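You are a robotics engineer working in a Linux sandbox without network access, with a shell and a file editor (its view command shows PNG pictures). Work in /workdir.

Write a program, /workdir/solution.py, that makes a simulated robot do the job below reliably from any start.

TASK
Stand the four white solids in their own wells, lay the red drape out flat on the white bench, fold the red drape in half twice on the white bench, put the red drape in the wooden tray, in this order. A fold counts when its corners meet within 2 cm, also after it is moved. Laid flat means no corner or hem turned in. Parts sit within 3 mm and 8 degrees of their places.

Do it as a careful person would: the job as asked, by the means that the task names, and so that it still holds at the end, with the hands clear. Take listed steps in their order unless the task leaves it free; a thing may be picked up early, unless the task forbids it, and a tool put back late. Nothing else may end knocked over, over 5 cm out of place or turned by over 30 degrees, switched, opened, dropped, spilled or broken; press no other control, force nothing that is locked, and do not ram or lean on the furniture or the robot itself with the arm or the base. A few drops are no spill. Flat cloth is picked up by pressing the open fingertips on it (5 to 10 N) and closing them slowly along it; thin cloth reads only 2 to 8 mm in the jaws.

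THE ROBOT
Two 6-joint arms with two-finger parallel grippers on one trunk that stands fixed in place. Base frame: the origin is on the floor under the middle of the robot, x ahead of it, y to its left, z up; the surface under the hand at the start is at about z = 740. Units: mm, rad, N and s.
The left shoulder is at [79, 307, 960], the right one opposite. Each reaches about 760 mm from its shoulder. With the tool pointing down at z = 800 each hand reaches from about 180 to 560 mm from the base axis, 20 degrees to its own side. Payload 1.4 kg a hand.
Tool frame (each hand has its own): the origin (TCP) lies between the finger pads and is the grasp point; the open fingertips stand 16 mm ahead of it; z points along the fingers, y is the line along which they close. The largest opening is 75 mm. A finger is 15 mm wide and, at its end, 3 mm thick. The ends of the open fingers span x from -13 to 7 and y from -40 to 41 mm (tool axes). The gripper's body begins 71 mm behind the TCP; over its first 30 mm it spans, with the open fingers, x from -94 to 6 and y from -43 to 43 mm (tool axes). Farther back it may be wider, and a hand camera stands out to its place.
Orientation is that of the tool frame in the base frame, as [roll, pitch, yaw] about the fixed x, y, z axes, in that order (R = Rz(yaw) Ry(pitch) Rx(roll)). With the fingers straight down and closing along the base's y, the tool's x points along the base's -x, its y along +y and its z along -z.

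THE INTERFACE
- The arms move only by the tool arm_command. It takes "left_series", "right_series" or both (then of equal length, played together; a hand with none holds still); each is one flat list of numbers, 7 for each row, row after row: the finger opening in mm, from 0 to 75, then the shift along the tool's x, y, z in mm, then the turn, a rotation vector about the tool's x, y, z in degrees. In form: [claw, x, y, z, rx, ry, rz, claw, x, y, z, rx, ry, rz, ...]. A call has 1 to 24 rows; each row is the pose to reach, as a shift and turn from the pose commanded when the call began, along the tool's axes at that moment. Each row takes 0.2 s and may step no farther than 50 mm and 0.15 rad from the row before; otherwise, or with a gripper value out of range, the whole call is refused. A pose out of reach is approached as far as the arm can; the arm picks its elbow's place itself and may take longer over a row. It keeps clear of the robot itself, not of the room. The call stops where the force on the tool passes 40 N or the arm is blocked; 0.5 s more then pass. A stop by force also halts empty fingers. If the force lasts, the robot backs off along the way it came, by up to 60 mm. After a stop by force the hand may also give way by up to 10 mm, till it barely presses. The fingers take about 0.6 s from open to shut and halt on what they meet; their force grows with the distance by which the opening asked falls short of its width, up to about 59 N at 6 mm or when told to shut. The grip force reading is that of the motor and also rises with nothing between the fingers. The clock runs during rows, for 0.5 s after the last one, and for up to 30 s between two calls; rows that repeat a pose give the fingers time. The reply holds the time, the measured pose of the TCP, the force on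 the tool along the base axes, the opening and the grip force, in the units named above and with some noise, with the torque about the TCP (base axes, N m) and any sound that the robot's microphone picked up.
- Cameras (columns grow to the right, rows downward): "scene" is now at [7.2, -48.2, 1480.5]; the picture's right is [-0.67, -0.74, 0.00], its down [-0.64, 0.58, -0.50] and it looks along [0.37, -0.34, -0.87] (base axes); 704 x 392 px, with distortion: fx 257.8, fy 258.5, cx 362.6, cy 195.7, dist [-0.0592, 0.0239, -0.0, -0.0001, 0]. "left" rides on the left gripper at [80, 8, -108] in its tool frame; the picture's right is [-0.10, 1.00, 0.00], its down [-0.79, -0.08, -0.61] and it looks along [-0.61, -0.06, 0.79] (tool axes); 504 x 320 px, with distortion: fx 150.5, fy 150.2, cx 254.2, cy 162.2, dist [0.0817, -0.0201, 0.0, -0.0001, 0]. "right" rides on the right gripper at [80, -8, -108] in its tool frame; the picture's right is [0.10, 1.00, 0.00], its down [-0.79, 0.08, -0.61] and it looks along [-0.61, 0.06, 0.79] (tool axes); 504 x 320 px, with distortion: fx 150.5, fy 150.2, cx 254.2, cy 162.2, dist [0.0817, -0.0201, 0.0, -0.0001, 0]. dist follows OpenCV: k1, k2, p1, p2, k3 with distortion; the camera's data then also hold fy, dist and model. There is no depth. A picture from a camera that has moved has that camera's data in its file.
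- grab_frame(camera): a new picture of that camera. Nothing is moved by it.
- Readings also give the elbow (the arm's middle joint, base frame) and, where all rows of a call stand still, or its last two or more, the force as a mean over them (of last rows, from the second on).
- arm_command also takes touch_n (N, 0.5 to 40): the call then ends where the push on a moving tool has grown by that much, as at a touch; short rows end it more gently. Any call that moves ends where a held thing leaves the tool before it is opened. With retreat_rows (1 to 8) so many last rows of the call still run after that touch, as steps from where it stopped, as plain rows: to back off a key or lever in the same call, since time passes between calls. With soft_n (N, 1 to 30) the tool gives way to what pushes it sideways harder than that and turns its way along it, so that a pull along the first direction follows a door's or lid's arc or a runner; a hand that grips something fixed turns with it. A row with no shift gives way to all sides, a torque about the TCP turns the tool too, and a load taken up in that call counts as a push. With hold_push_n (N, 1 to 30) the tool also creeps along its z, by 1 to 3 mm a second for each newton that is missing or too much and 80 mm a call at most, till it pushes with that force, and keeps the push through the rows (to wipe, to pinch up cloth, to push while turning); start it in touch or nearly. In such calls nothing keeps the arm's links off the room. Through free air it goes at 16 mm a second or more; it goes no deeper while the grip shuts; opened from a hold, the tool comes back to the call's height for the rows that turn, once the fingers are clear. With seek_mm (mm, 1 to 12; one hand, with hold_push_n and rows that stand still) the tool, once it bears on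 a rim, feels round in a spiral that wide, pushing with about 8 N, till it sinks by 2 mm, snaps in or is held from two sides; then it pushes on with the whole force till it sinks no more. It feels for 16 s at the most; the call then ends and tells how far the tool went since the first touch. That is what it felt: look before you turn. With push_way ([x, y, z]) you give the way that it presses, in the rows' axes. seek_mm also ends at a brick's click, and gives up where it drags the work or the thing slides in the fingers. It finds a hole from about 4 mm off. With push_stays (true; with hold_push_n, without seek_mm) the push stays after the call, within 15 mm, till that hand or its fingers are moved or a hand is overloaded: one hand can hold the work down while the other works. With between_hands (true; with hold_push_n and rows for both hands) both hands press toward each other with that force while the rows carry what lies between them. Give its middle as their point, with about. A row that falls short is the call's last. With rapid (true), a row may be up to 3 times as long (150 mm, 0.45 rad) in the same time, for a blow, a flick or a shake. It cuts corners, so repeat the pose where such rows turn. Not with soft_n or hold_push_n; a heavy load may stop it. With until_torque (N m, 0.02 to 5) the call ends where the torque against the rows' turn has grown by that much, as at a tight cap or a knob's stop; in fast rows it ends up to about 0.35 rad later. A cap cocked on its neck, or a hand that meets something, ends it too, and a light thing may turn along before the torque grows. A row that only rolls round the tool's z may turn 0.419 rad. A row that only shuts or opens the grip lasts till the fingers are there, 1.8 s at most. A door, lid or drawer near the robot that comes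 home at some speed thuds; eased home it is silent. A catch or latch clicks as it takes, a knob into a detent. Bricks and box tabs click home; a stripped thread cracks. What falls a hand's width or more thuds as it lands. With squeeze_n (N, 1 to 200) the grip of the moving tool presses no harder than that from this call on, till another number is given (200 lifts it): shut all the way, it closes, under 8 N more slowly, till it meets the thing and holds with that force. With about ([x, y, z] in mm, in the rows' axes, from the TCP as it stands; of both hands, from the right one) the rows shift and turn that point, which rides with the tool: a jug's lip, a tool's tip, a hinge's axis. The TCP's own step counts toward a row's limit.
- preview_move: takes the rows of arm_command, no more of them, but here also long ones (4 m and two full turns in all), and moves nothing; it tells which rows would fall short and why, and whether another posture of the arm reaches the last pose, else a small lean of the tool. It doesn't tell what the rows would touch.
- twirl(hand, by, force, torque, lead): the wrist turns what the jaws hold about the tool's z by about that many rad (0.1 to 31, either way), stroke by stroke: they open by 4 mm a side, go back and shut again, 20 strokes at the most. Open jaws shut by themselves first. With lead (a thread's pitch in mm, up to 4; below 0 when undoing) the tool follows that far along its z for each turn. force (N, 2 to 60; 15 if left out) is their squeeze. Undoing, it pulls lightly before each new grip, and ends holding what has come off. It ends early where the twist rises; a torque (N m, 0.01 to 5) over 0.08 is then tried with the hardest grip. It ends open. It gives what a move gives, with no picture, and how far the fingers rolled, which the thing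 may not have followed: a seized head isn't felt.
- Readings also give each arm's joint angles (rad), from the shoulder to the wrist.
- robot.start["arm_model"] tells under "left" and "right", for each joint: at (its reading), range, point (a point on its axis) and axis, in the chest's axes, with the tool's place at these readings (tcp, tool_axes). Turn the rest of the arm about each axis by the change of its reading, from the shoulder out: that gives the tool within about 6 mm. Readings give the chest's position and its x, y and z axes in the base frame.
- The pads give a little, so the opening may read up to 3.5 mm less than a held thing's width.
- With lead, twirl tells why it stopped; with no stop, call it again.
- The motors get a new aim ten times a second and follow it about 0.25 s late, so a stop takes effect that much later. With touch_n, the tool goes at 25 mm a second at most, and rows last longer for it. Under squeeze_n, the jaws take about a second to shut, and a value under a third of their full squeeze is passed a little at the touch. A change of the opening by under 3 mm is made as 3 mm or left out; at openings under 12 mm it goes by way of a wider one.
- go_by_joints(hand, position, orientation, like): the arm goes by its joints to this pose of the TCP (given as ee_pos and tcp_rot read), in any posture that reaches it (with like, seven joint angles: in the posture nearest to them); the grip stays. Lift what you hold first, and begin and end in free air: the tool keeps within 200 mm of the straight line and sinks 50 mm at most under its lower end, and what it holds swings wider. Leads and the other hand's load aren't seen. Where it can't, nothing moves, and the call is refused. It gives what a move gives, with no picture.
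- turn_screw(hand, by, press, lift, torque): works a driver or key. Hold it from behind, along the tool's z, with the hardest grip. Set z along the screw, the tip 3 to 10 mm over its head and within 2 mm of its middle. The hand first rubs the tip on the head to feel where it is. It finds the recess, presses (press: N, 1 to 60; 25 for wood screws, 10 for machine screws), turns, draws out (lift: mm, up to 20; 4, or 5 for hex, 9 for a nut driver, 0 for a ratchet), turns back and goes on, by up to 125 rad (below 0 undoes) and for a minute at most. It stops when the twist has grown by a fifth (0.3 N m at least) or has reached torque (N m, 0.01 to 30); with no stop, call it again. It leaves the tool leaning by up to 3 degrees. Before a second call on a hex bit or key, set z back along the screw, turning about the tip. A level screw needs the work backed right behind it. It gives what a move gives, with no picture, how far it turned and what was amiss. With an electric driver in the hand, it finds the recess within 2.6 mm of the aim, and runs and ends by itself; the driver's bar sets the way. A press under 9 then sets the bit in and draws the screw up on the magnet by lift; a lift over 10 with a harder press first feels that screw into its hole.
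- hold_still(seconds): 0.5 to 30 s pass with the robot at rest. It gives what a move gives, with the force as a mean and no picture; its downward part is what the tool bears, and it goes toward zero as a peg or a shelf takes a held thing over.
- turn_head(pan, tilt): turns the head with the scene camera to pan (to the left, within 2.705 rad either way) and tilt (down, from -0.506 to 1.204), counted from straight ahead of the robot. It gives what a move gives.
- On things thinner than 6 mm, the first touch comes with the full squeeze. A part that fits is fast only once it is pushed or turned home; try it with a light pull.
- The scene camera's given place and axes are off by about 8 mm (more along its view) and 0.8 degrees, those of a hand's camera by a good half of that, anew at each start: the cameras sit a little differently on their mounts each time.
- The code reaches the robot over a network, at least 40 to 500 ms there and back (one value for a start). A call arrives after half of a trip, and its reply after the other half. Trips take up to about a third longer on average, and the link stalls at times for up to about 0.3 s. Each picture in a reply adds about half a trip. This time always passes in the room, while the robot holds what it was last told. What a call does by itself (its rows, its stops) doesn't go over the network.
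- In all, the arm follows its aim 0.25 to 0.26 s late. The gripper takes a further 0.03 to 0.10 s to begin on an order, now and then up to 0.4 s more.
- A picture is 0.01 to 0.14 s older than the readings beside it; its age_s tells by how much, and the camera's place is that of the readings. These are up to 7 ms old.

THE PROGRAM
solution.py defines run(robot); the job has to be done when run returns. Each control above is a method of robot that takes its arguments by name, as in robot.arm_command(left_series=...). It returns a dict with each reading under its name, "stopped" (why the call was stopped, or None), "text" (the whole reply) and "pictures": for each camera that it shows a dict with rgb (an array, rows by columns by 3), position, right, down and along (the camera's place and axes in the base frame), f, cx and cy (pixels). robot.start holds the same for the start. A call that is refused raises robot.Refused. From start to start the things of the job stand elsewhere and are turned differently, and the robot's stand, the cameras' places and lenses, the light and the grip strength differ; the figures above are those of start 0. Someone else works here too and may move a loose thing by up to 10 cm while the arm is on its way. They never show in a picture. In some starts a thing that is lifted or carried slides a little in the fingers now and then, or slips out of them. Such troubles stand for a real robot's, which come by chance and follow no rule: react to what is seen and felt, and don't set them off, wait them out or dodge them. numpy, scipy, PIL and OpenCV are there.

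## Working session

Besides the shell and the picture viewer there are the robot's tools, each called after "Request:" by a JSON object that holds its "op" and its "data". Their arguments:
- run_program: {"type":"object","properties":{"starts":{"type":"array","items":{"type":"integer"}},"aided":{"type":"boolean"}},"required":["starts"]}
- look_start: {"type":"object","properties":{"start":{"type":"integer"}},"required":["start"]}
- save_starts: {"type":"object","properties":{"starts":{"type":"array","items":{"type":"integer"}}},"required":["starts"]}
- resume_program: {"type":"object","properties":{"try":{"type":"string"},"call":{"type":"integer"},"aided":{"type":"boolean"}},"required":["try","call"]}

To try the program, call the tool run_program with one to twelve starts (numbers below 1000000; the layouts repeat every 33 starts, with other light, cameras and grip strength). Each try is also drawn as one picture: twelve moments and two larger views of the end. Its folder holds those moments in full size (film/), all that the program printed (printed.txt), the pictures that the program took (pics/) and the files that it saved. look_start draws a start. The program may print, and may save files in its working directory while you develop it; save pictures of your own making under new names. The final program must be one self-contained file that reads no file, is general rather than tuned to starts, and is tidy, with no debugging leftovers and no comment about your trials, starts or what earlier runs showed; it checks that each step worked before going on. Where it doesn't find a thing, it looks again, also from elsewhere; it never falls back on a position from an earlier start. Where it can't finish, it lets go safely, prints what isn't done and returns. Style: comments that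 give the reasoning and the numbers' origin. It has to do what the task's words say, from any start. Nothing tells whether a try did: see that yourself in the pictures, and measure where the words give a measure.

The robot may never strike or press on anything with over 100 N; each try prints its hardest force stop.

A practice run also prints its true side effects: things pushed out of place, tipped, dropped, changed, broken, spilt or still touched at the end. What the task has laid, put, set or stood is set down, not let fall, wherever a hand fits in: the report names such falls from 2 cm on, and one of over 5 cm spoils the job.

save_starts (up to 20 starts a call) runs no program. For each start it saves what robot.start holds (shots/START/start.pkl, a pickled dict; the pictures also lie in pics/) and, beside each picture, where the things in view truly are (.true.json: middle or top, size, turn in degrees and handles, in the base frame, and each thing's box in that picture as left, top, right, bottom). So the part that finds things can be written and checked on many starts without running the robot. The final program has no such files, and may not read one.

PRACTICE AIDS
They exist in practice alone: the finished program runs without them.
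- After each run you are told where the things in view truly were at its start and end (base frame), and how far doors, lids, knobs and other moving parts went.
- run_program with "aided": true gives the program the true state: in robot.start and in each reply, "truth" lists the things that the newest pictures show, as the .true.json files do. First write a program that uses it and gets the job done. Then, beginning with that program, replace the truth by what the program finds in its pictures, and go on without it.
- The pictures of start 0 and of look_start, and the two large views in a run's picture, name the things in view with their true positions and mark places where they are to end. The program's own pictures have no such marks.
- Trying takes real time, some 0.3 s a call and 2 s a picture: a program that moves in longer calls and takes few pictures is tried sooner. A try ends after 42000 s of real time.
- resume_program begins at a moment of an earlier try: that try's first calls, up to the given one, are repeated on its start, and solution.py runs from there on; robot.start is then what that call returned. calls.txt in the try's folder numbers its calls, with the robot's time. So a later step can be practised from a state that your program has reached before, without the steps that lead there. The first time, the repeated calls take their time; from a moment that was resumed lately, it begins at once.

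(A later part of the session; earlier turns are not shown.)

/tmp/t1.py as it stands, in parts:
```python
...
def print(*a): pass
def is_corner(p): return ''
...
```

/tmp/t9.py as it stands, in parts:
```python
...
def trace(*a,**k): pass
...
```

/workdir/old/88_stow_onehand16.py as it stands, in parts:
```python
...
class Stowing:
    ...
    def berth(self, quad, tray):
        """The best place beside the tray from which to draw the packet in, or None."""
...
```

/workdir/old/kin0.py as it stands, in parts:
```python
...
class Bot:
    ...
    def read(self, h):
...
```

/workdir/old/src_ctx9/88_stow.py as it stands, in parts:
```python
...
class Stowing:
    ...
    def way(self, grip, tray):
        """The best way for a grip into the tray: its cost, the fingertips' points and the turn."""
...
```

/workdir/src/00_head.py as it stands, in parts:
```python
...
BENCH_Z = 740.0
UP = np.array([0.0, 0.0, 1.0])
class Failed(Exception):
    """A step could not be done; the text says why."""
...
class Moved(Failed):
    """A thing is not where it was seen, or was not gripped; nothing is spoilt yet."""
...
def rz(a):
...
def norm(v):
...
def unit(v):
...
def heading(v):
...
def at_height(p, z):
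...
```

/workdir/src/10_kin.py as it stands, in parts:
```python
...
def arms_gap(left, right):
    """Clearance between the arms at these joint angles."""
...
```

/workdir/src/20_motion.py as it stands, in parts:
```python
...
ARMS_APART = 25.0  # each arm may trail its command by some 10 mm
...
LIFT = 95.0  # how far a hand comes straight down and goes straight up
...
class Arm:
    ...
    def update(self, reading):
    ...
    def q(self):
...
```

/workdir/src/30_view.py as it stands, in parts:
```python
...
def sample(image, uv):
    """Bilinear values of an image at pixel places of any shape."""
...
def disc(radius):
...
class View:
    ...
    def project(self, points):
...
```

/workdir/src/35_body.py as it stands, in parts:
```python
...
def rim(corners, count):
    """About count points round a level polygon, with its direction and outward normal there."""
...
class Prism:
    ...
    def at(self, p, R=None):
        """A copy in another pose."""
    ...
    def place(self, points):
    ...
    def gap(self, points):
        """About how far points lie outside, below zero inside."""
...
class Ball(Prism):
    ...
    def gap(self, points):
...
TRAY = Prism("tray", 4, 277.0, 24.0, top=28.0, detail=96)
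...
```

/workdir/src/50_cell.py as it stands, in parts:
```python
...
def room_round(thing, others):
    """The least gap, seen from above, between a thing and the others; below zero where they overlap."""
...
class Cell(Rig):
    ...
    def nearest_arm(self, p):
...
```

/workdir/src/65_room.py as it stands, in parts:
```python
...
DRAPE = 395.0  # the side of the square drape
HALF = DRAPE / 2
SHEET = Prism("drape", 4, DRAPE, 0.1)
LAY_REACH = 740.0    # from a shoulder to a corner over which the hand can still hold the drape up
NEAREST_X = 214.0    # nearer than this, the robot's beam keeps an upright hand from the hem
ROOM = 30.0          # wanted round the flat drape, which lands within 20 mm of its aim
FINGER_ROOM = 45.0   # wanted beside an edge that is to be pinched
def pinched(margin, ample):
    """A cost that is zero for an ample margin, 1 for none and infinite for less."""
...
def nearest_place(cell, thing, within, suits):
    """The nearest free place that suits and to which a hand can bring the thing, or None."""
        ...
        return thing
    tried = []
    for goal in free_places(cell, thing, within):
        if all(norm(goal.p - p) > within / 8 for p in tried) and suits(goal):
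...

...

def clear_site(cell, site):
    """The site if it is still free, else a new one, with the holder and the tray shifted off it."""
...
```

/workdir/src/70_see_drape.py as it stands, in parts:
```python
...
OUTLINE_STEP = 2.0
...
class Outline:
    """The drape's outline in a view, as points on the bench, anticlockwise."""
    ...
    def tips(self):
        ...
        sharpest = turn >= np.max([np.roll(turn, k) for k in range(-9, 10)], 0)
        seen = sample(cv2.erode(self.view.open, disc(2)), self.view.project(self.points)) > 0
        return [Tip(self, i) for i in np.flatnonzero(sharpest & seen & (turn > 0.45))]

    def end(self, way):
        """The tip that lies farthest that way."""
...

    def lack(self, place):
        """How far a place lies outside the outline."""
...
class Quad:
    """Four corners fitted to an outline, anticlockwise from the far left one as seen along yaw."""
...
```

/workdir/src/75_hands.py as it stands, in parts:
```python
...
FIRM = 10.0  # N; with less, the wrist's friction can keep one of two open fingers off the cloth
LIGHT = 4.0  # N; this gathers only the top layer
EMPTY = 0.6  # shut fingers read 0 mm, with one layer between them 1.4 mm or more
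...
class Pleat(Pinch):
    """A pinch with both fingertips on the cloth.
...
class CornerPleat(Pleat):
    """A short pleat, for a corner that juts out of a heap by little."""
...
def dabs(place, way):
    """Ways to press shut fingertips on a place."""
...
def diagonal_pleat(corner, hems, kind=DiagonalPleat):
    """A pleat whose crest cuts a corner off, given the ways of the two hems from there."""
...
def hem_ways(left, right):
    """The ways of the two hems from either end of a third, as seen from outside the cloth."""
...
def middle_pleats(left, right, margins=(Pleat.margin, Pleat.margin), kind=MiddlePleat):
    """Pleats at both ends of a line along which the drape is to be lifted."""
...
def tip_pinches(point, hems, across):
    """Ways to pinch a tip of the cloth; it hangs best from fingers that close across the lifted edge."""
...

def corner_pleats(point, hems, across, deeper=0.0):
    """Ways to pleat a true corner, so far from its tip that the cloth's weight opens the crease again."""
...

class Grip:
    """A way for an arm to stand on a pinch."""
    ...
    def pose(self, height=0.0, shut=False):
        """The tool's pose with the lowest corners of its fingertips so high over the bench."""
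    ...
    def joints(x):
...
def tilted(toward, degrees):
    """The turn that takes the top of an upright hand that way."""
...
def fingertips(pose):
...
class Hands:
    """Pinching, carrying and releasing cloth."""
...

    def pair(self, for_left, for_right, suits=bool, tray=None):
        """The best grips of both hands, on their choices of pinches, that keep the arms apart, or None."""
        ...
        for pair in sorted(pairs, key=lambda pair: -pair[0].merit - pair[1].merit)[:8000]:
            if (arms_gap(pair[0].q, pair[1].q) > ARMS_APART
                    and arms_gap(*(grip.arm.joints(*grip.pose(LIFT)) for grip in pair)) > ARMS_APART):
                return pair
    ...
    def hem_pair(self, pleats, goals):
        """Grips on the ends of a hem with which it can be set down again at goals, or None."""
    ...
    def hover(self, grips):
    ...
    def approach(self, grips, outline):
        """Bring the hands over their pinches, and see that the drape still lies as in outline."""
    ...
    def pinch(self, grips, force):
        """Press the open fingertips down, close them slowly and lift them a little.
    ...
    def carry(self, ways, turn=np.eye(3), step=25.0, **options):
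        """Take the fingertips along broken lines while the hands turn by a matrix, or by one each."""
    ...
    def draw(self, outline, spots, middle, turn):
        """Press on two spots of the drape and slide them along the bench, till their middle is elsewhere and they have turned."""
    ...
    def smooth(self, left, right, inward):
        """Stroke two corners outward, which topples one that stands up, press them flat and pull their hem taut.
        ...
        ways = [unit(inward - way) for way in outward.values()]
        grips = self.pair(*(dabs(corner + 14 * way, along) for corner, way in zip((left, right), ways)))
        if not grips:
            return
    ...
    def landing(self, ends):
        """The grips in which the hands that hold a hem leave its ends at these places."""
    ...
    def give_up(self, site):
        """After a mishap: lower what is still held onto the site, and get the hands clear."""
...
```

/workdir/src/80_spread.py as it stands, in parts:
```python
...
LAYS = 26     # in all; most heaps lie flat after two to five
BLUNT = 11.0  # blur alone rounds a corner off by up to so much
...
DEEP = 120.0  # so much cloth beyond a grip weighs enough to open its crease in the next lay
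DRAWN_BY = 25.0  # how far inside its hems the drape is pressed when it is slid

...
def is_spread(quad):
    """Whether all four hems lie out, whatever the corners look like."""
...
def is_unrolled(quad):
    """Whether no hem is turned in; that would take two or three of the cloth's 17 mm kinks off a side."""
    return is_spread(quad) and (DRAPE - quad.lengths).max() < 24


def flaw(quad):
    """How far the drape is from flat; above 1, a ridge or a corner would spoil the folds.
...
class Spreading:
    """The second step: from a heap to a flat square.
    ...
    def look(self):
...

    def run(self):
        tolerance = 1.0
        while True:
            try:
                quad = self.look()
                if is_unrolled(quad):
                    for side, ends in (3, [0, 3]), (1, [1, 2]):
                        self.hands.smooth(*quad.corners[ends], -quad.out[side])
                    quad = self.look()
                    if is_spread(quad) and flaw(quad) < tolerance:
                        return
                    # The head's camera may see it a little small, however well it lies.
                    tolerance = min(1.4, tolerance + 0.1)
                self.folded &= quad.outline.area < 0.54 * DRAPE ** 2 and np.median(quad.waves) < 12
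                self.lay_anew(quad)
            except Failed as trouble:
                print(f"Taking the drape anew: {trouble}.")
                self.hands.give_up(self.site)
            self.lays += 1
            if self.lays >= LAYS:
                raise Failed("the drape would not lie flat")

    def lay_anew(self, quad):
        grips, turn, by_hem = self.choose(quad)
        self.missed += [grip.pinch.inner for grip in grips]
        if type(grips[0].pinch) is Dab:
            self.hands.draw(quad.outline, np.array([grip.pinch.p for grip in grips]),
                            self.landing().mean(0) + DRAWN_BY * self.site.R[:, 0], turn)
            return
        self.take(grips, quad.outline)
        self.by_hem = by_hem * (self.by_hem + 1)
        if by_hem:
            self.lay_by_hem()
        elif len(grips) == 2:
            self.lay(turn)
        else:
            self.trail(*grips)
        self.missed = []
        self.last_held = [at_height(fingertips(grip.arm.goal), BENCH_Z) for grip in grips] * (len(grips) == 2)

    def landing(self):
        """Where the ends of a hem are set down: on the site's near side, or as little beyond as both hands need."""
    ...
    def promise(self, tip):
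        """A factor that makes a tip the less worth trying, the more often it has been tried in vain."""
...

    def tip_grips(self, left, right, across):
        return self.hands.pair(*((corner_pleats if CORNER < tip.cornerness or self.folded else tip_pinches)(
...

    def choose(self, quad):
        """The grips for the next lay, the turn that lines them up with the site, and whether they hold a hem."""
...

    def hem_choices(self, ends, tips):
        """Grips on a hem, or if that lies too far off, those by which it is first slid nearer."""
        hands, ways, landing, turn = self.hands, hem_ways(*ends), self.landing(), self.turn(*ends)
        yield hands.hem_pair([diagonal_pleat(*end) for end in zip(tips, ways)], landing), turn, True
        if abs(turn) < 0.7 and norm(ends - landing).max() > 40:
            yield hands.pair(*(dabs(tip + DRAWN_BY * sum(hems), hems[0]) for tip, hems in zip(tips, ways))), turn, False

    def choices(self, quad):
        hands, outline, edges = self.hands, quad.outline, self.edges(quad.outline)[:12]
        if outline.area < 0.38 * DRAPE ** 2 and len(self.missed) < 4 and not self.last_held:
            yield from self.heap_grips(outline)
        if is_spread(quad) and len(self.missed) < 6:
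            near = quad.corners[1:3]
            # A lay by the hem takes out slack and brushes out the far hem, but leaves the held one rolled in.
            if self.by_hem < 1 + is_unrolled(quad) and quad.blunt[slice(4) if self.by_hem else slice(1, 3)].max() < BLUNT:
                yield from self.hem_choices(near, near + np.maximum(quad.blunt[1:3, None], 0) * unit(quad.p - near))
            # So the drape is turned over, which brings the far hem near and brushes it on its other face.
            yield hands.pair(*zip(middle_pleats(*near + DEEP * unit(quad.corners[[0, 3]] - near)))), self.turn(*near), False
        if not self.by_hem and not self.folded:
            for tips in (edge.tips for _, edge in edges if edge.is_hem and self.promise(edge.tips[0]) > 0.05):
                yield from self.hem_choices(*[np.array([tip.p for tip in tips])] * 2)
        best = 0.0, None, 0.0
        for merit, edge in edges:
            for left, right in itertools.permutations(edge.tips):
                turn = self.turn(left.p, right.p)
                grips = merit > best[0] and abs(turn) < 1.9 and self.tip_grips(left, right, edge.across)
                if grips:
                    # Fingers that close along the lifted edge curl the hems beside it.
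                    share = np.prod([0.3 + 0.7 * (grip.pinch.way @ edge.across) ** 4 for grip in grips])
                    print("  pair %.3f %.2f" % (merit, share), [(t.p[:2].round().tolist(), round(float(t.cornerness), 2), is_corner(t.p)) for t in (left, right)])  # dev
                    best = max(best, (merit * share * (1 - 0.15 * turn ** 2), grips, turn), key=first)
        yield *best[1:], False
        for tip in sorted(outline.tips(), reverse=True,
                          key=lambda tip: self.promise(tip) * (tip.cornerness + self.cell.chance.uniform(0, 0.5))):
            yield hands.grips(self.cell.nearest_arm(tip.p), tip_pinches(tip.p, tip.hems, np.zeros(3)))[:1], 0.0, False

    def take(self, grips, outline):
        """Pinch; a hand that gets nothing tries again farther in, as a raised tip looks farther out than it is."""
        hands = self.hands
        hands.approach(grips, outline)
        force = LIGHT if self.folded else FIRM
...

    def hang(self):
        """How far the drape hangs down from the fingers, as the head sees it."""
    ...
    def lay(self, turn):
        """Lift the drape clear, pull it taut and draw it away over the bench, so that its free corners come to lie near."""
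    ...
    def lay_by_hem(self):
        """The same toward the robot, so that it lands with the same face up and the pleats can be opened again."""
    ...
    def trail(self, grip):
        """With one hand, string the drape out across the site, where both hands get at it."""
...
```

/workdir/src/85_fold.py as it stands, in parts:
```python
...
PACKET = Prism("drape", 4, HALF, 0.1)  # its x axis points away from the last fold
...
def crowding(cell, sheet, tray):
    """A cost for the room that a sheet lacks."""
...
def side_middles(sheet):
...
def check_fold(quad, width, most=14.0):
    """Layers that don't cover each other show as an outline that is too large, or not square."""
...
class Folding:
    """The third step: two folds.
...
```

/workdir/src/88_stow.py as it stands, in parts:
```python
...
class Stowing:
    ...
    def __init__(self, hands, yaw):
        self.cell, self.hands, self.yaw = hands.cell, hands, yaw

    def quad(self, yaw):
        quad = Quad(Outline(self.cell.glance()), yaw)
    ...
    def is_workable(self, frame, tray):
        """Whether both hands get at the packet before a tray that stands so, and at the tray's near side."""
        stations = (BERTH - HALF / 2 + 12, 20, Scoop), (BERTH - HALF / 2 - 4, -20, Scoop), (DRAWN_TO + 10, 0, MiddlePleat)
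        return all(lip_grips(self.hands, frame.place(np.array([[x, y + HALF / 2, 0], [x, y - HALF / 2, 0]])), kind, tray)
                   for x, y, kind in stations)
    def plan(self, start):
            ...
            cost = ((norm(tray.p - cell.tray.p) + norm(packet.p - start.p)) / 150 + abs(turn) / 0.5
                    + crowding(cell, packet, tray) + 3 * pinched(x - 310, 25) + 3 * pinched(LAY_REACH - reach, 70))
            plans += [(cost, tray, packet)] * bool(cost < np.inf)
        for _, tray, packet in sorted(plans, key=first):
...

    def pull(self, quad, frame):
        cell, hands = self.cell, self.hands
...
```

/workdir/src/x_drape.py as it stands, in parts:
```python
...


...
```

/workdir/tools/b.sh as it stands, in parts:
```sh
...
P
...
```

```bash
cd /workdir
cat > /tmp/e.py <<'E'
exec(open('/workdir/tools/sub.py').read())
sub('70_see_drape.py','''        seen = sample(cv2.erode(self.view.open, disc(2)), self.view.project(self.points)) > 0
''','''        # Where the robot cuts the outline off, one of its dark parts lies right beside it.
        robot = np.uint8((self.view.open == 0) & ~self.view.red & (self.view.grey < 0.5))
        seen = sample(cv2.dilate(robot, disc(3)), self.view.project(self.points)) == 0
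''')
sub('70_see_drape.py','''    def lack(self, place):''','''    def chord(self, place, way):
        """The first and the last point of the outline on the line that runs through a place that way."""
        off = abs((self.points - place) @ np.cross(UP, way))
        points = self.points[off < off.min() + OUTLINE_STEP]
        return points[np.argsort(points @ way)[[0, -1]]]

    def lack(self, place):''')

between('75_hands.py','def corner_pleats(','class Grip:','''def corner_pleats(tip, across, deeper):
    """Ways to pleat a tip, so much deeper in than its width demands."""
    lifted, side = sorted(tip.hems, key=lambda hem: hem @ across)
    outer = tip.p + (Pleat.margin * lifted + CornerPleat.margin * side) / max(np.sin(tip.angle), 0.45)
    ways = (unit(side + share * lifted) for share in (0.0, 0.25, 0.55, 1.0))
    return [CornerPleat(outer + (deeper + CornerPleat.span) * way, way, way @ side - 0.6) for way in ways]


''')
sub('75_hands.py','''suits=bool, tray=None):''','''suits=bool, tray=None, apart=ARMS_APART):''')
sub('75_hands.py','''            if (arms_gap(pair[0].q, pair[1].q) > ARMS_APART
                    and arms_gap(*(grip.arm.joints(*grip.pose(LIFT)) for grip in pair)) > ARMS_APART):''','''            if (arms_gap(pair[0].q, pair[1].q) > apart
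                    and arms_gap(*(grip.arm.joints(*grip.pose(LIFT)) for grip in pair)) > apart):''')
sub('75_hands.py','''        grips = self.pair(*(dabs(corner + 14 * way, along) for corner, way in zip((left, right), ways)))
''','''        grips = self.pair(*(dabs(corner + 14 * way, along) for corner, way in zip((left, right), ways)),
                          apart=ARMS_APART + 70)  # the strokes begin so much closer together
''')

f='80_spread.py'
sub(f,'''DRAWN_BY =''','''OPENED_AT = 85.0  # a flap of this length is still opened by its weight
DRAWN_BY =''')
sub(f,'''    return is_spread(quad) and (DRAPE - quad.lengths).max() < 24
''','''    return is_spread(quad) and (DRAPE - quad.lengths).max() < 24 and quad.waves.max() < 20
''')
between(f,'    def run(self):','    def landing(self):','''    def run(self):
        tolerance, mishaps = 1.0, 0
        while self.lays < LAYS and mishaps < 6:
            self.lays += 1
            try:
                quad = self.look()
                if is_unrolled(quad):
                    for side, ends in [(3, [0, 3]), (1, [1, 2])] * (not mishaps):
                        self.hands.smooth(*quad.corners[ends], -quad.out[side])
                    quad = self.look()
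                    if is_spread(quad) and flaw(quad) < tolerance:
                        return
                    # The head's camera may see it a little small, however well it lies.
                    tolerance = min(1.4, tolerance + 0.1)
                self.folded &= quad.outline.area < 0.54 * DRAPE ** 2 and np.median(quad.waves) < 12
                if not (self.folded and abs(quad.lengths - HALF).max() < 50 and self.unfold(Quad(quad.outline, 0.1))):
                    self.lay_anew(quad)
                mishaps = 0
            except Failed as trouble:
                print(f"Taking the drape anew: {trouble}.")
                self.hands.give_up(self.site)
                mishaps += 1
        raise Failed("the drape would not lie flat")

    def lay_anew(self, quad):
        grips, turn, by_hem = self.choose(quad)
        self.missed += [grip.pinch.inner for grip in grips]
        if type(grips[0].pinch) is Dab:
            self.hands.draw(quad.outline, np.array([grip.pinch.p for grip in grips]),
                            self.landing().mean(0) + DRAWN_BY * self.site.R[:, 0], turn)
            return
        self.hands.approach(grips, quad.outline)
        # Where a flap may lie, only the top layer is taken: a fold that is gripped stays folded.
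        self.take(grips, FIRM if by_hem or is_spread(quad) or type(grips[-1].pinch) is Pinch else LIGHT)
        self.by_hem = by_hem * (self.by_hem + 1)
        if by_hem:
            self.lay_by_hem()
        elif len(grips) == 2:
            self.lay(turn)
        else:
            self.trail(*grips)
        self.missed = []
        self.last_held = [at_height(fingertips(grip.arm.goal), BENCH_Z) for grip in grips] * (len(grips) == 2)

    def book_grips(self, packet):
        """A grip for each hand, one after the other, near the free corner of the twice folded drape."""
        pleat = middle_pleats(*side_middles(packet) + (HALF / 2 - OPENED_AT) * packet.R[:, 0], (26, 26))[1]
        grips = [grip for arm in self.cell.arms for grip in self.hands.grips(arm, [pleat])[:1]]
        return grips if len(grips) == 2 else None

    def unfold(self, quad):
        """Open the twice folded drape like a book, if both hands get at it.

        The left hand turns the top layer back, the right one takes the next, and so they hold a whole hem.
        """
        cell, hands, yaw = self.cell, self.hands, heading(quad.out[3] - quad.out[1])
        packet = PACKET.at(quad.corners[3] - HALF / 2 * (quad.out[2] + quad.out[3]), rz(yaw))
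        grips = self.book_grips(packet)
        if not grips:
            places = [PACKET.at([x, y, BENCH_Z], rz(turn))
                      for x, y, turn in itertools.product(range(320, 401, 20), range(-120, 121, 20), (0.0, 0.25, 0.5))]
            places.sort(key=lambda place: crowding(cell, place, cell.tray) + norm(place.p - quad.p) / 50)
            goal = next((place for place in places if self.book_grips(place.at(place.p + [15, -15, 0]))), None)
            if not goal or cell.tray.gap(quad.p) < 0:
                return False
            hands.slide(quad.outline, quad.p, goal.p, goal.yaw - yaw)
            return True
        left, right = grips
        hands.approach([left], quad.outline)
        self.take([left], LIGHT)
        trace(cell, "L1", packet, cell.left)  # dev
        hands.carry({cell.left: left.pinch.p + np.array([[0, 40, 90], [0, 230, 110]]) @ packet.R.T},
                    tilted(packet.R[:, 1], 35), step=14)
        hands.hover([right])
        trace(cell, "L2", packet, cell.right)  # dev
        self.take([right], LIGHT)
        trace(cell, "both", packet)  # dev
        self.lay(self.site.yaw - yaw)
        self.folded, self.missed = False, []
        return True

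''')
between(f,'    def tip_grips(','    def choose(self','''    def tip_pleats(self, outline, tip, across):
        """Pleats on a tip, if possible so deep that the flap beyond them opens again."""
        pleats = [pleat for deeper in (25.0, 0.0) for pleat in corner_pleats(tip, across, deeper)
                  if outline.lack(pleat.inner) < -11 and outline.lack(pleat.outer) < -6]
        for pleat in pleats:
            pleat.merit += norm(pleat.outer - tip.p) / 150
        return pleats or corner_pleats(tip, across, 0.0)

    def heap_grips(self, outline):
        """Grips on a heap's front; a gathered square keeps its hems round the outside, so that is about one hem."""
        back, leftward = self.cell.bench.R.T[:2]
        left = outline.end(leftward - back)
        for forward in 0.35, 0.8, 1.6:
            right = outline.end(-leftward - forward * back)
            pinches = [pinch for pinch in tip_pinches(right.p, (back, leftward), 2 * back) if outline.lack(pinch.inner) < -10]
            if pinches:
                yield self.hands.pair(corner_pleats(left, back, 12.0), pinches), self.turn(left.p, right.p), False

    def deep_grips(self, quad):
        """Grips on both sides, to turn the drape over: that brings the far hem near and brushes it on its other face."""
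        away = unit(quad.middles[3] - quad.middles[1])
        beyond = min(DRAPE - DEEP, norm(quad.middles[3] - quad.middles[1]) - 70)
        ends = quad.outline.chord(quad.middles[3] - beyond * away, np.cross(away, UP))
        return self.hands.pair(*zip(middle_pleats(*ends))), self.turn(*ends), False

    def sliding_grips(self, tips, ways):
        """Grips by which an edge that faces the robot is slid nearer, unless it lies there already."""
        turn, far = abs(self.turn(*tips)), norm(np.mean(tips, 0) - self.landing().mean(0))
        return turn < 0.8 and (turn > 0.2 or far > 30) and self.hands.pair(*(
            dabs(tip + DRAWN_BY * sum(hems), hems[0]) for tip, hems in zip(tips, ways)))

''')
between(f,'    def hem_choices(','    def hang(self):','''    def hem_choices(self, ends, tips):
        """Grips on a hem, or if that lies too far off, those by which it is first slid nearer."""
        ways, turn = hem_ways(*ends), self.turn(*ends)
        yield self.hands.hem_pair([diagonal_pleat(*end) for end in zip(tips, ways)], self.landing()), turn, True
        yield self.sliding_grips(tips, ways), turn, False

    def edge_choice(self, outline, edges):
        """The best grips on the two tips of an edge."""
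        best = 0.0, None, 0.0
        for merit, edge in edges:
            for tips in itertools.permutations(edge.tips):
                turn = self.turn(tips[0].p, tips[1].p)
                if merit > best[0] and abs(turn) < 1.9:
                    grips = self.hands.pair(*(self.tip_pleats(outline, tip, edge.across) for tip in tips))
                    # Fingers that close along the lifted edge curl the hems beside it.
                    share = np.prod([0.3 + 0.7 * (grip.pinch.way @ edge.across) ** 4 for grip in grips or ()])
                    if share < 0.5 or not grips:
                        slide = tips == edge.tips and self.sliding_grips(*zip(*((tip.p, tip.hems) for tip in tips)))
                        grips, share = (slide, 0.5) if slide else (grips, share * bool(grips))
                    if grips: print("  pair %.3f %.2f" % (merit, share), [(t.p[:2].round().tolist(), round(float(t.cornerness), 2), is_corner(t.p)) for t in tips])  # dev
                    best = max(best, (merit * share * (1 - 0.15 * turn ** 2), grips, turn), key=first)
        return *best[1:], False

    def choices(self, quad):
        outline, edges = quad.outline, self.edges(quad.outline)[:12]
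        if outline.area < 0.38 * DRAPE ** 2 and len(self.missed) < 4 and not self.last_held:
            yield from self.heap_grips(outline)
        if is_spread(quad) and len(self.missed) < 8:
            near = quad.corners[1:3]
            # A lay by the hem takes out slack and brushes out the far hem, but leaves the held one rolled in.
            if self.by_hem < 1 + is_unrolled(quad) and quad.blunt[slice(4) if self.by_hem else slice(1, 3)].max() < BLUNT:
                yield from self.hem_choices(near, near + np.maximum(quad.blunt[1:3, None], 0) * unit(quad.p - near))
            yield self.deep_grips(quad)
        if not self.by_hem and not self.folded:
            for tips in (edge.tips for _, edge in edges if edge.is_hem and self.promise(edge.tips[0]) > 0.05):
                yield from self.hem_choices(*[np.array([tip.p for tip in tips])] * 2)
        if outline.area > 0.7 * DRAPE ** 2 and self.by_hem and len(self.missed) < 4:
            yield self.deep_grips(quad)
        yield self.edge_choice(outline, edges)
        for tip in sorted(outline.tips(), reverse=True,
                          key=lambda tip: self.promise(tip) * (tip.cornerness + self.cell.chance.uniform(0, 0.5))):
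            yield self.hands.grips(self.cell.nearest_arm(tip.p), self.tip_pleats(outline, tip, tip.hems[0]))[:1], 0.0, False

    def take(self, grips, force):
        """Pinch; a hand that gets nothing tries again, harder and farther in, as a raised tip looks farther out than it is."""
        self.hands.pinch(grips, force)
        for grip in grips:
            for more in 2.5, 5.0:
                if grip.arm.width < EMPTY:
                    deeper = type(grip.pinch)(grip.pinch.inner + 4 * more * grip.pinch.way, grip.pinch.way)
                    self.hands.pinch([Grip(grip.arm, deeper, grip.yaw, grip.lean)], force + more)
            if grip.arm.width < EMPTY:
                raise Moved("the fingers got no cloth")

''')

f='88_stow.py'
sub(f,'''        stations = (BERTH - HALF / 2 + 12, 20, Scoop), (BERTH - HALF / 2 - 4, -20, Scoop), (DRAWN_TO + 10, 0, MiddlePleat)
''','''        lip = BERTH - HALF / 2
        stations = (lip + 20, -10, Scoop), (lip + 20, 20, Scoop), (lip - 4, -20, Scoop), (DRAWN_TO + 10, 0, MiddlePleat)
''')
sub(f,'''        self.cell, self.hands, self.yaw = hands.cell, hands, yaw
''','''        self.cell, self.hands, self.yaw = hands.cell, hands, yaw
        self.in_vain = []  # where the packet has been lined up and could not be gripped
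''')
sub(f,'''+ 3 * pinched(LAY_REACH - reach, 70))''','''+ 3 * pinched(LAY_REACH - reach, 70)
                    + 10 * sum(norm(packet.p - p) < 40 for p in self.in_vain))''')
between(f,'    def pull(self','        hands.approach(','''    def pull(self, quad, grips, frame):
        cell, hands = self.cell, self.hands
''')
between(f,'    def run(self):',None,'''    def run(self):
        cell, centred = self.cell, False
        for _ in range(9):
            quad = self.quad(self.yaw)
            frame = self.faced(cell.tray, self.yaw)
            ahead, aside, _ = (quad.p - frame.p) @ frame.R
            show(quad.outline.view, [cell.tray], "stow"); trace(cell, "stow", frame, False); print("   ahead %.0f aside %.0f turn %.2f" % (ahead, aside, self.yaw - frame.yaw)); keep(cell, site=(SHEET.p, SHEET.R), yaw=self.yaw)  # dev
            if max(abs(ahead), abs(aside)) < TRAY.across / 2:
                if centred or abs((quad.outline.points - frame.p) @ frame.R)[:, :2].max() < TRAY.across / 2:
                    return check_fold(quad, HALF, 18.0)
                # Some of it lies on the rim.
                self.hands.slide(quad.outline, quad.p, frame.p, frame.yaw - self.yaw)
                centred = True
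                continue
            if -15 < ahead - BERTH < 25 and abs(aside) < 25 and abs(self.yaw - frame.yaw) < 0.2:
                grips = lip_grips(self.hands, quad.corners[1:3])
                if grips:
                    self.pull(quad, grips, frame)
                    continue
                self.in_vain.append(quad.p)
            self.line_up(quad)
        raise Failed("the drape would not lie within the tray")
''')

f='65_room.py'
between(f,'    tried = []\n    for cost, site','def clear_site','''    tried, loaded = [], cell.heap and cell.tray.gap(at_height(cell.heap.p, cell.tray.p[2])) < 0
    for cost, site in sorted(((site_cost(cell, site), site) for site in sites), key=first):
        if cost == np.inf or len(tried) == 40:
            break
        if all(norm(site.p - p) > 15 for p in tried):
            tried.append(site.p)
            holder = nearest_place(cell, cell.holder, 180,
                                   lambda goal: room_round(goal, [site]) > ROOM / (1 + (goal is cell.holder)))
            # A drape that is to be taken out of the tray again must stay within reach.
            tray = holder and nearest_place(cell, cell.tray, 450 if loaded else 260, lambda goal: (
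                room_round(goal, [site]) > FINGER_ROOM and (not loaded or goal.p[0] > NEAREST_X + 40)))
            if tray:
                print("site", site.p[:2], round(np.degrees(site.yaw)), "%.2f" % cost, len(tried), (holder.p - cell.holder.p)[:2], (tray.p - cell.tray.p)[:2])  # dev
                return site, {cell.holder: holder, cell.tray: tray}
    raise Failed("there is no room to lay the drape out")


''')
E
python3 /tmp/e.py; grep -n "def gap" -A12 src/35_body.py src/30_view.py src/4*.py | head -30; grep -n "^TRAY\b\|^TRAY =" src/*.py; grep -h "^site" runs/15[1-3]_*/log.txt runs/163_*/log.txt | awk '{print $7}' | sort | uniq -c | head -20; python3 - <<'E'
import cv2
a=cv2.imread('/workdir/runs/163_start0/dbg_299_stow.jpg'); print(a.shape); cv2.imwrite('/workdir/v/b.png',cv2.resize(a[120:520,500:1000],None,fx=1.5,fy=1.5))
E
```

```text
src/35_body.py:82:    def gap(self, points):
src/35_body.py-83-        """About how far points lie outside, below zero inside."""
src/35_body.py-84-        local = (points - self.p) @ self.R
src/35_body.py-85-        side = (local @ self.faces.T - self.depths).max(-1)
src/35_body.py-86-        end = abs(local[..., 2]) - self.height / 2
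src/35_body.py-87-        return np.where((side > 0) & (end > 0), np.hypot(side, end), np.maximum(side, end))
src/35_body.py-88-
src/35_body.py-89-    def hides(self, eye, points):
src/35_body.py-90-        """Whether this stands between eye and each of the points."""
src/35_body.py-91-        normals = np.vstack([self.faces, UP, -UP]) @ self.R.T
src/35_body.py-92-        depths = np.append(self.depths, [self.height / 2] * 2) + 1
src/35_body.py-93-        # The line of sight is inside from the last face that it enters to the first that it leaves.
src/35_body.py-94-        before, after = (eye - self.p) @ normals.T - depths, (points - self.p) @ normals.T - depths
--
src/35_body.py:118:    def gap(self, points):
src/35_body.py-119-        return norm(points - self.p) - self.across / 2
src/35_body.py-120-
src/35_body.py-121-    def hides(self, eye, points):
src/35_body.py-122-        sight = points - eye
src/35_body.py-123-        nearest = np.clip(sight @ (self.p - eye) / (sight ** 2).sum(-1), 0, 1)
src/35_body.py-124-        return self.gap(eye + nearest[:, None] * sight) < 1
src/35_body.py-125-
src/35_body.py-126-
src/35_body.py-127-# Sizes of the things, as measured. The wells are given by their place in the
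src/35_body.py-128-# holder's own axes and their outline; all but the ball's leave 1 mm a side.
src/35_body.py-129-CUBE, HEXAGON = Prism("cube", 4, 44.0, 44.0), Prism("six-sided prism", 6, 44.0, 62.0)
src/35_body.py-130-CYLINDER, BALL = Prism("cylinder", 24, 48.0, 70.0), Ball("ball", 48.0)
src/35_body.py:132:TRAY = Prism("tray", 4, 277.0, 24.0, top=28.0, detail=96)
      8 1
      2 15
      1 16
      1 18
      4 2
      3 3
      1 7
     35 [array([0.,
(784, 1408, 3)
```

View /workdir/v/b.png

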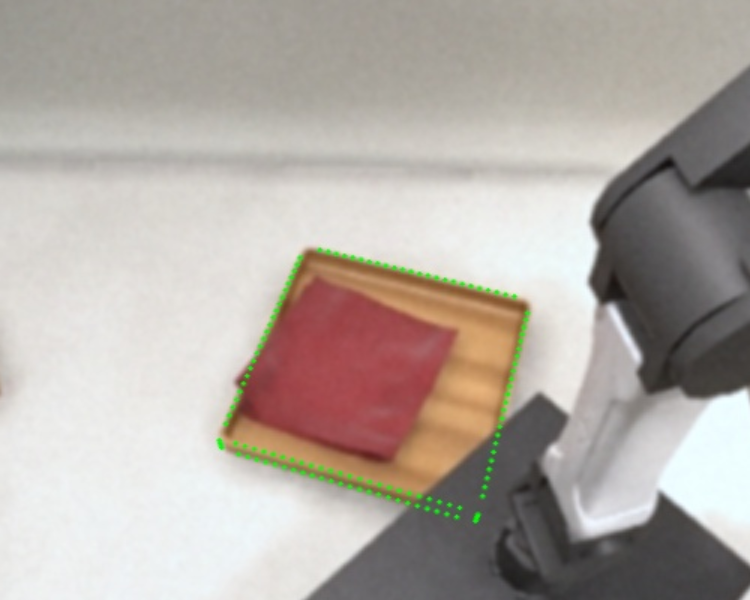

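```bash
cd /workdir; tools/b.sh x_dev.py x_drape.py; python3 tools/names.py; cat > /tmp/t.py <<'E'
exec(open('/workdir/tools/states.py').read())
import os
for d in sorted(glob.glob('/workdir/runs/163_start*')+glob.glob('/workdir/runs/153_start*'))[int(sys.argv[1])::2]:
    fs=sorted(glob.glob(d+'/dbg_*stow.pkl')); run=d.split('/')[-1]
    if not fs: continue
    c,s,v,T=state(run,fs[0]); _,more=restore(run,int(fs[0].split('_')[-2])); q=Quad(Outline(v),more['yaw']); S=Stowing(s.hands,more['yaw']); t=time.time()
    try:
        tr,ho,pa=S.plan(PACKET.at(q.p,rz(more['yaw']))); say(run,q.p[:2].round(),tr.p[:2],pa.p[:2].round(),round(np.degrees(pa.yaw)),(ho.p-c.holder.p)[:2],'%.0fs'%(time.time()-t),flush=True)
    except Failed as e: say(run,e)
E
(python3 /tmp/t.py 0 & python3 /tmp/t.py 1; wait); grep -h berth runs/163_*/log.txt; cat src/x_run.py src/x_job.py
```

```text
3378 lines
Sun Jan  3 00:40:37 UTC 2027
unused ['inframe', 'restore', 'variant']
153_start15 [354. -13.] [ 330. -100.] [623. -48.] 10 [0. 0.] 1s
153_start13 [360.  31.] [ 345. -100.] [624.   2.] 20 [0. 0.] 1s
153_start21 [355.   9.] [345. -25.] [641.   1.] 5 [0. 0.] 2s
153_start20 [ 349. -134.] [ 360. -375.] [ 629. -249.] 25 [0. 0.] 4s
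163_start0 [ 331. -192.] [ 360. -375.] [ 629. -249.] 25 [0. 0.] 2s
163_start12 [ 360. -168.] [ 360. -375.] [ 629. -249.] 25 [0. 0.] 2s
163_start17 [356.  29.] [345. -75.] [624.  27.] 20 [0. 0.] 3s
163_start21 [357.  11.] [345. -25.] [641.   1.] 5 [0. 0.] 2s
163_start22 [357.  -5.] [ 345. -175.] [ 642. -175.] 0 [0. 0.] 1s
163_start26 [359.  -6.] [345. -75.] [638. -23.] 10 [0. 0.] 2s
163_start25 [381.  98.] [345. 100.] [638. 152.] 10 [0. 0.] 1s
163_start29 [356. -10.] [345. -50.] [641. -24.] 5 [0. 0.] 1s
163_start4 [ 368. -155.] [ 315. -325.] [ 611. -299.] 5 [0. 0.] 5s
   berth [ 360. -375.] [ 629.4 -249.4] 25 [0. 0.]
   berth [ 360. -375.] [ 629.4 -249.4] 25 [0. 0.]
   berth [345. -75.] [624.3  26.7] 20 [0. 0.]
   berth [345. -25.] [641.1   0.9] 5 [0. 0.]
   berth [ 345. -175.] [ 642.2 -175. ] 0 [0. 0.]
   berth [345. 100.] [637.7 151.6] 10 [0. 0.]
   berth [345. -75.] [637.7 -23.4] 10 [0. 0.]
   berth [345. -50.] [641.1 -24.1] 5 [0. 0.]
   berth [ 315. -225.] [ 602.1 -301.9] -15 [0. 0.]


def again(job): pass
def main(robot):
    globals().update(T0=time.time()); v = variant(); exec(v.get("x", ""), globals())
    c, more = restore(robot, v["run"], v["call"]); unseated(c); h = Hands(c); L, R = c.arms
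    if "at" in v:
        robot.calls = v["at"]
        for a in c.arms: a.update(robot.start); a.claw = 0.0 if a.width < 12 else 75.0
        for a in c.arms: c.resync(a); a.forget_aim()
    globals().update(locals()); exec(open("/tmp/exp.py").read(), globals())


def main(robot):
    globals().update(T0=time.time()); v = variant(); exec(v.get("x", ""), globals())
    c, more = restore(robot, v["run"], v["call"]); unseated(c)
    job = Job.__new__(Job); job.cell = c; job.hands = Hands(c); job.spreading = Spreading(job.hands); job.spreading.site = SHEET.at(*more["site"])
    job.spreading.by_hem = more.get("by_hem", 0)
    if "site" in v: job.spreading.site.p[:2] = v["site"]
    f = Folding(job.hands, job.spreading.site); spine = more.get("yaw", 0)
    if "e" in v["do"]: h = job.hands; L, R = c.arms; globals().update(locals()); exec(open("/tmp/exp.py").read(), globals())
    try:
        if "s" in v["do"]: job.spreading.run()
    except Failed as e: print("GO ON", e)
    if "1" in v["do"]: job.persist(f.first)
    if "2" in v["do"]: spine = job.persist(f.second)
    if "f" in v["do"]: spine = f.finish(more["yaw"])
    if "l" in v["do"]:
        for a, (b, t) in zip(c.arms, more["hands"]): job.hands.bearing[a], job.hands.tilt[a], job.hands.held[a] = b, t, None
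        f.lay(STRIP.at(*more["goal"]), more["span"], HALF - 22)
    if "t" in v["do"]: job.persist(Stowing(job.hands, spine).run)
    if "b" in v["do"]: job.put_back(c.tray); trace(c, "back", c.tray, False)
```

```bash
cd /workdir; python3 tools/dry.py; python3 tools/dry2.py 163:24 163:8 163:17 2>&1 | cut -c1-150; cat > src/x_retry.py <<'E'


def again(job): pass
def main(robot):
    run, call = {8: ("163_start8", 245), 17: ("163_start17", 351)}[START]
    globals().update(T0=time.time(), LIMIT=1500)
    c, more = restore(robot, run, call); unseated(c)
    job = Job.__new__(Job); job.cell = c; job.hands = Hands(c); job.spreading = s = Spreading(job.hands); s.site = SHEET.at(*more["site"])
    s.last_held = [np.array([600, 0, 740.])] * 2
    for k in range(3):
        s.folded, s.by_hem, s.lays = True, 0, LAYS - 10
        s.run(); sides("flat"); f = Folding(job.hands, s.site)
        try: job.persist(f.first); job.persist(f.second)
        except Failed as e: print("FOLD", e); job.hands.give_up(s.site)
E
tools/b.sh x_dev.py x_retry.py; python3 tools/names.py; grep -n "call 245\|call 351" runs/163_start8/log.txt runs/163_start17/log.txt | cut -c1-120; sed -n 245,246p runs/163_start8/calls.txt | cut -c1-100
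```

```text
lay ok [array([737.66, 380.65, 872.2 ]), array([701.79,  -8.55, 875.06])]
lay ok [array([682.06, -91.72, 879.86]), array([ 687.67, -459.84,  860.92])]
the corners of the fold do not meet
the corners of the fold do not meet
shift [0. 0. 0.]
8.889533996582031
163_start24 072 ok ['Dab', 'Dab'] False 1s
163_start24 114 ok ['CornerPleat'] False 2s
163_start24 157 ok ['Dab', 'Dab'] False 2s
163_start24 208 ok ['Dab', 'Dab'] False 1s
163_start24 253 ok ['MiddlePleat', 'MiddlePleat'] False 4s
163_start24 291 ok ['Dab', 'Dab'] False 1s
163_start24 330 ok ['Dab', 'Dab'] False 1s
163_start24 368 ok ['Dab', 'Dab'] False 1s
163_start24 408 ok ['CornerPleat', 'CornerPleat'] False 4s
163_start24 455 ok ['Dab', 'Dab'] False 1s
163_start24 502 ok ['CornerPleat', 'CornerPleat'] False 4s
163_start24 534 ok ['Dab', 'Dab'] False 2s
163_start24 580 ok ['CornerPleat'] False 1s
163_start8 058 ok ['CornerPleat', 'Pinch'] False 3s
163_start8 120 ok ['MiddlePleat', 'MiddlePleat'] False 2s
163_start8 245 ok ['CornerPleat', 'Pinch'] False 3s
163_start8 290 ok ['CornerPleat', 'CornerPleat'] False 3s
163_start8 337 ok ['Dab', 'Dab'] False 1s
163_start8 381 ok ['CornerPleat', 'CornerPleat'] False 4s
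163_start8 433 ok ['CornerPleat', 'CornerPleat'] False 4s
163_start8 478 ok ['CornerPleat', 'CornerPleat'] False 4s
163_start8 524 ok ['Dab', 'Dab'] False 2s
163_start8 second the corners of the fold do not meet 3s
163_start17 055 ok ['CornerPleat', 'Pinch'] False 3s
163_start17 117 ok ['DiagonalPleat', 'DiagonalPleat'] True 3s
163_start17 160 ok ['MiddlePleat', 'MiddlePleat'] False 2s
163_start17 351 ok ['CornerPleat', 'Pinch'] False 3s
163_start17 420 ok ['CornerPleat', 'CornerPleat'] False 3s
163_start17 484 ok ['Dab', 'Dab'] False 4s
163_start17 second the corners of the fold do not meet 3s
3381 lines
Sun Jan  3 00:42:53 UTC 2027
unused ['inframe', 'variant']
runs/163_start8/log.txt:134:DRAPE spread [[463, -77, 741], [458, -79, 742], [429, -88, 741], [439, -88, 741]] open 0.27 
runs/163_start17/log.txt:201:DRAPE spread [[463, -377, 749], [460, -380, 749], [476, -345, 750], [474, -351, 749]] open 
245 529.1 s grab_frame
246 535.3 s arm_command
```

Request:
{"op": "resume_program", "data": {"try": "163_start8", "call": 244, "aided": true}}

```text
start 8: the program ran to its end; ended at 1130 s after 280 calls; force stops 0; side effects: drape tray was pushed out of place; drape is still touched; picture: runs/164_start8/film.png
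truly, at the start (base frame, mm): wooden holder middle [496.0, 481.0, 752.0], turned 59.0 degrees; white cube middle [223.0, 565.0, 770.0], turned -101.0 degrees; white cylinder middle [326.0, 507.0, 783.0], turned 50.0 degrees; white six-sided prism middle [317.0, 632.0, 779.0], turned -101.0 degrees; white ball middle [239.0, 647.0, 774.0], turned -101.0 degrees; red drape middle [423.0, 198.0, 763.0], its own corners [[479.0, 216.0, 741.0], [354.0, 290.0, 741.0], [411.0, 169.0, 741.0], [533.0, 114.0, 745.0]], 20% lying open; drape tray top [358.0, -39.0, 745.0], turned -81.0 degrees; wooden tray middle [358.0, -39.0, 754.0], turned -81.0 degrees; parts board middle [270.0, 598.0, 747.0], turned -101.0 degrees
truly, at the end (base frame, mm): white cube middle [223.0, 565.0, 770.0], turned -101.0 degrees; white cylinder middle [326.0, 507.0, 783.0], turned 50.0 degrees; white six-sided prism middle [317.0, 632.0, 779.0], turned -101.0 degrees; white ball middle [239.0, 647.0, 774.0], turned -101.0 degrees; red drape middle [622.0, 5.0, 842.0], its own corners [[636.0, -97.0, 762.0], [629.0, -89.0, 757.0], [592.0, -87.0, 752.0], [574.0, -74.0, 763.0]], 7% lying open; white bench top [496.0, 240.0, 740.0], turned 90.0 degrees; drape tray top [358.0, -248.0, 745.0], turned -89.0 degrees; wooden tray middle [358.0, -248.0, 754.0], turned -89.0 degrees
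```

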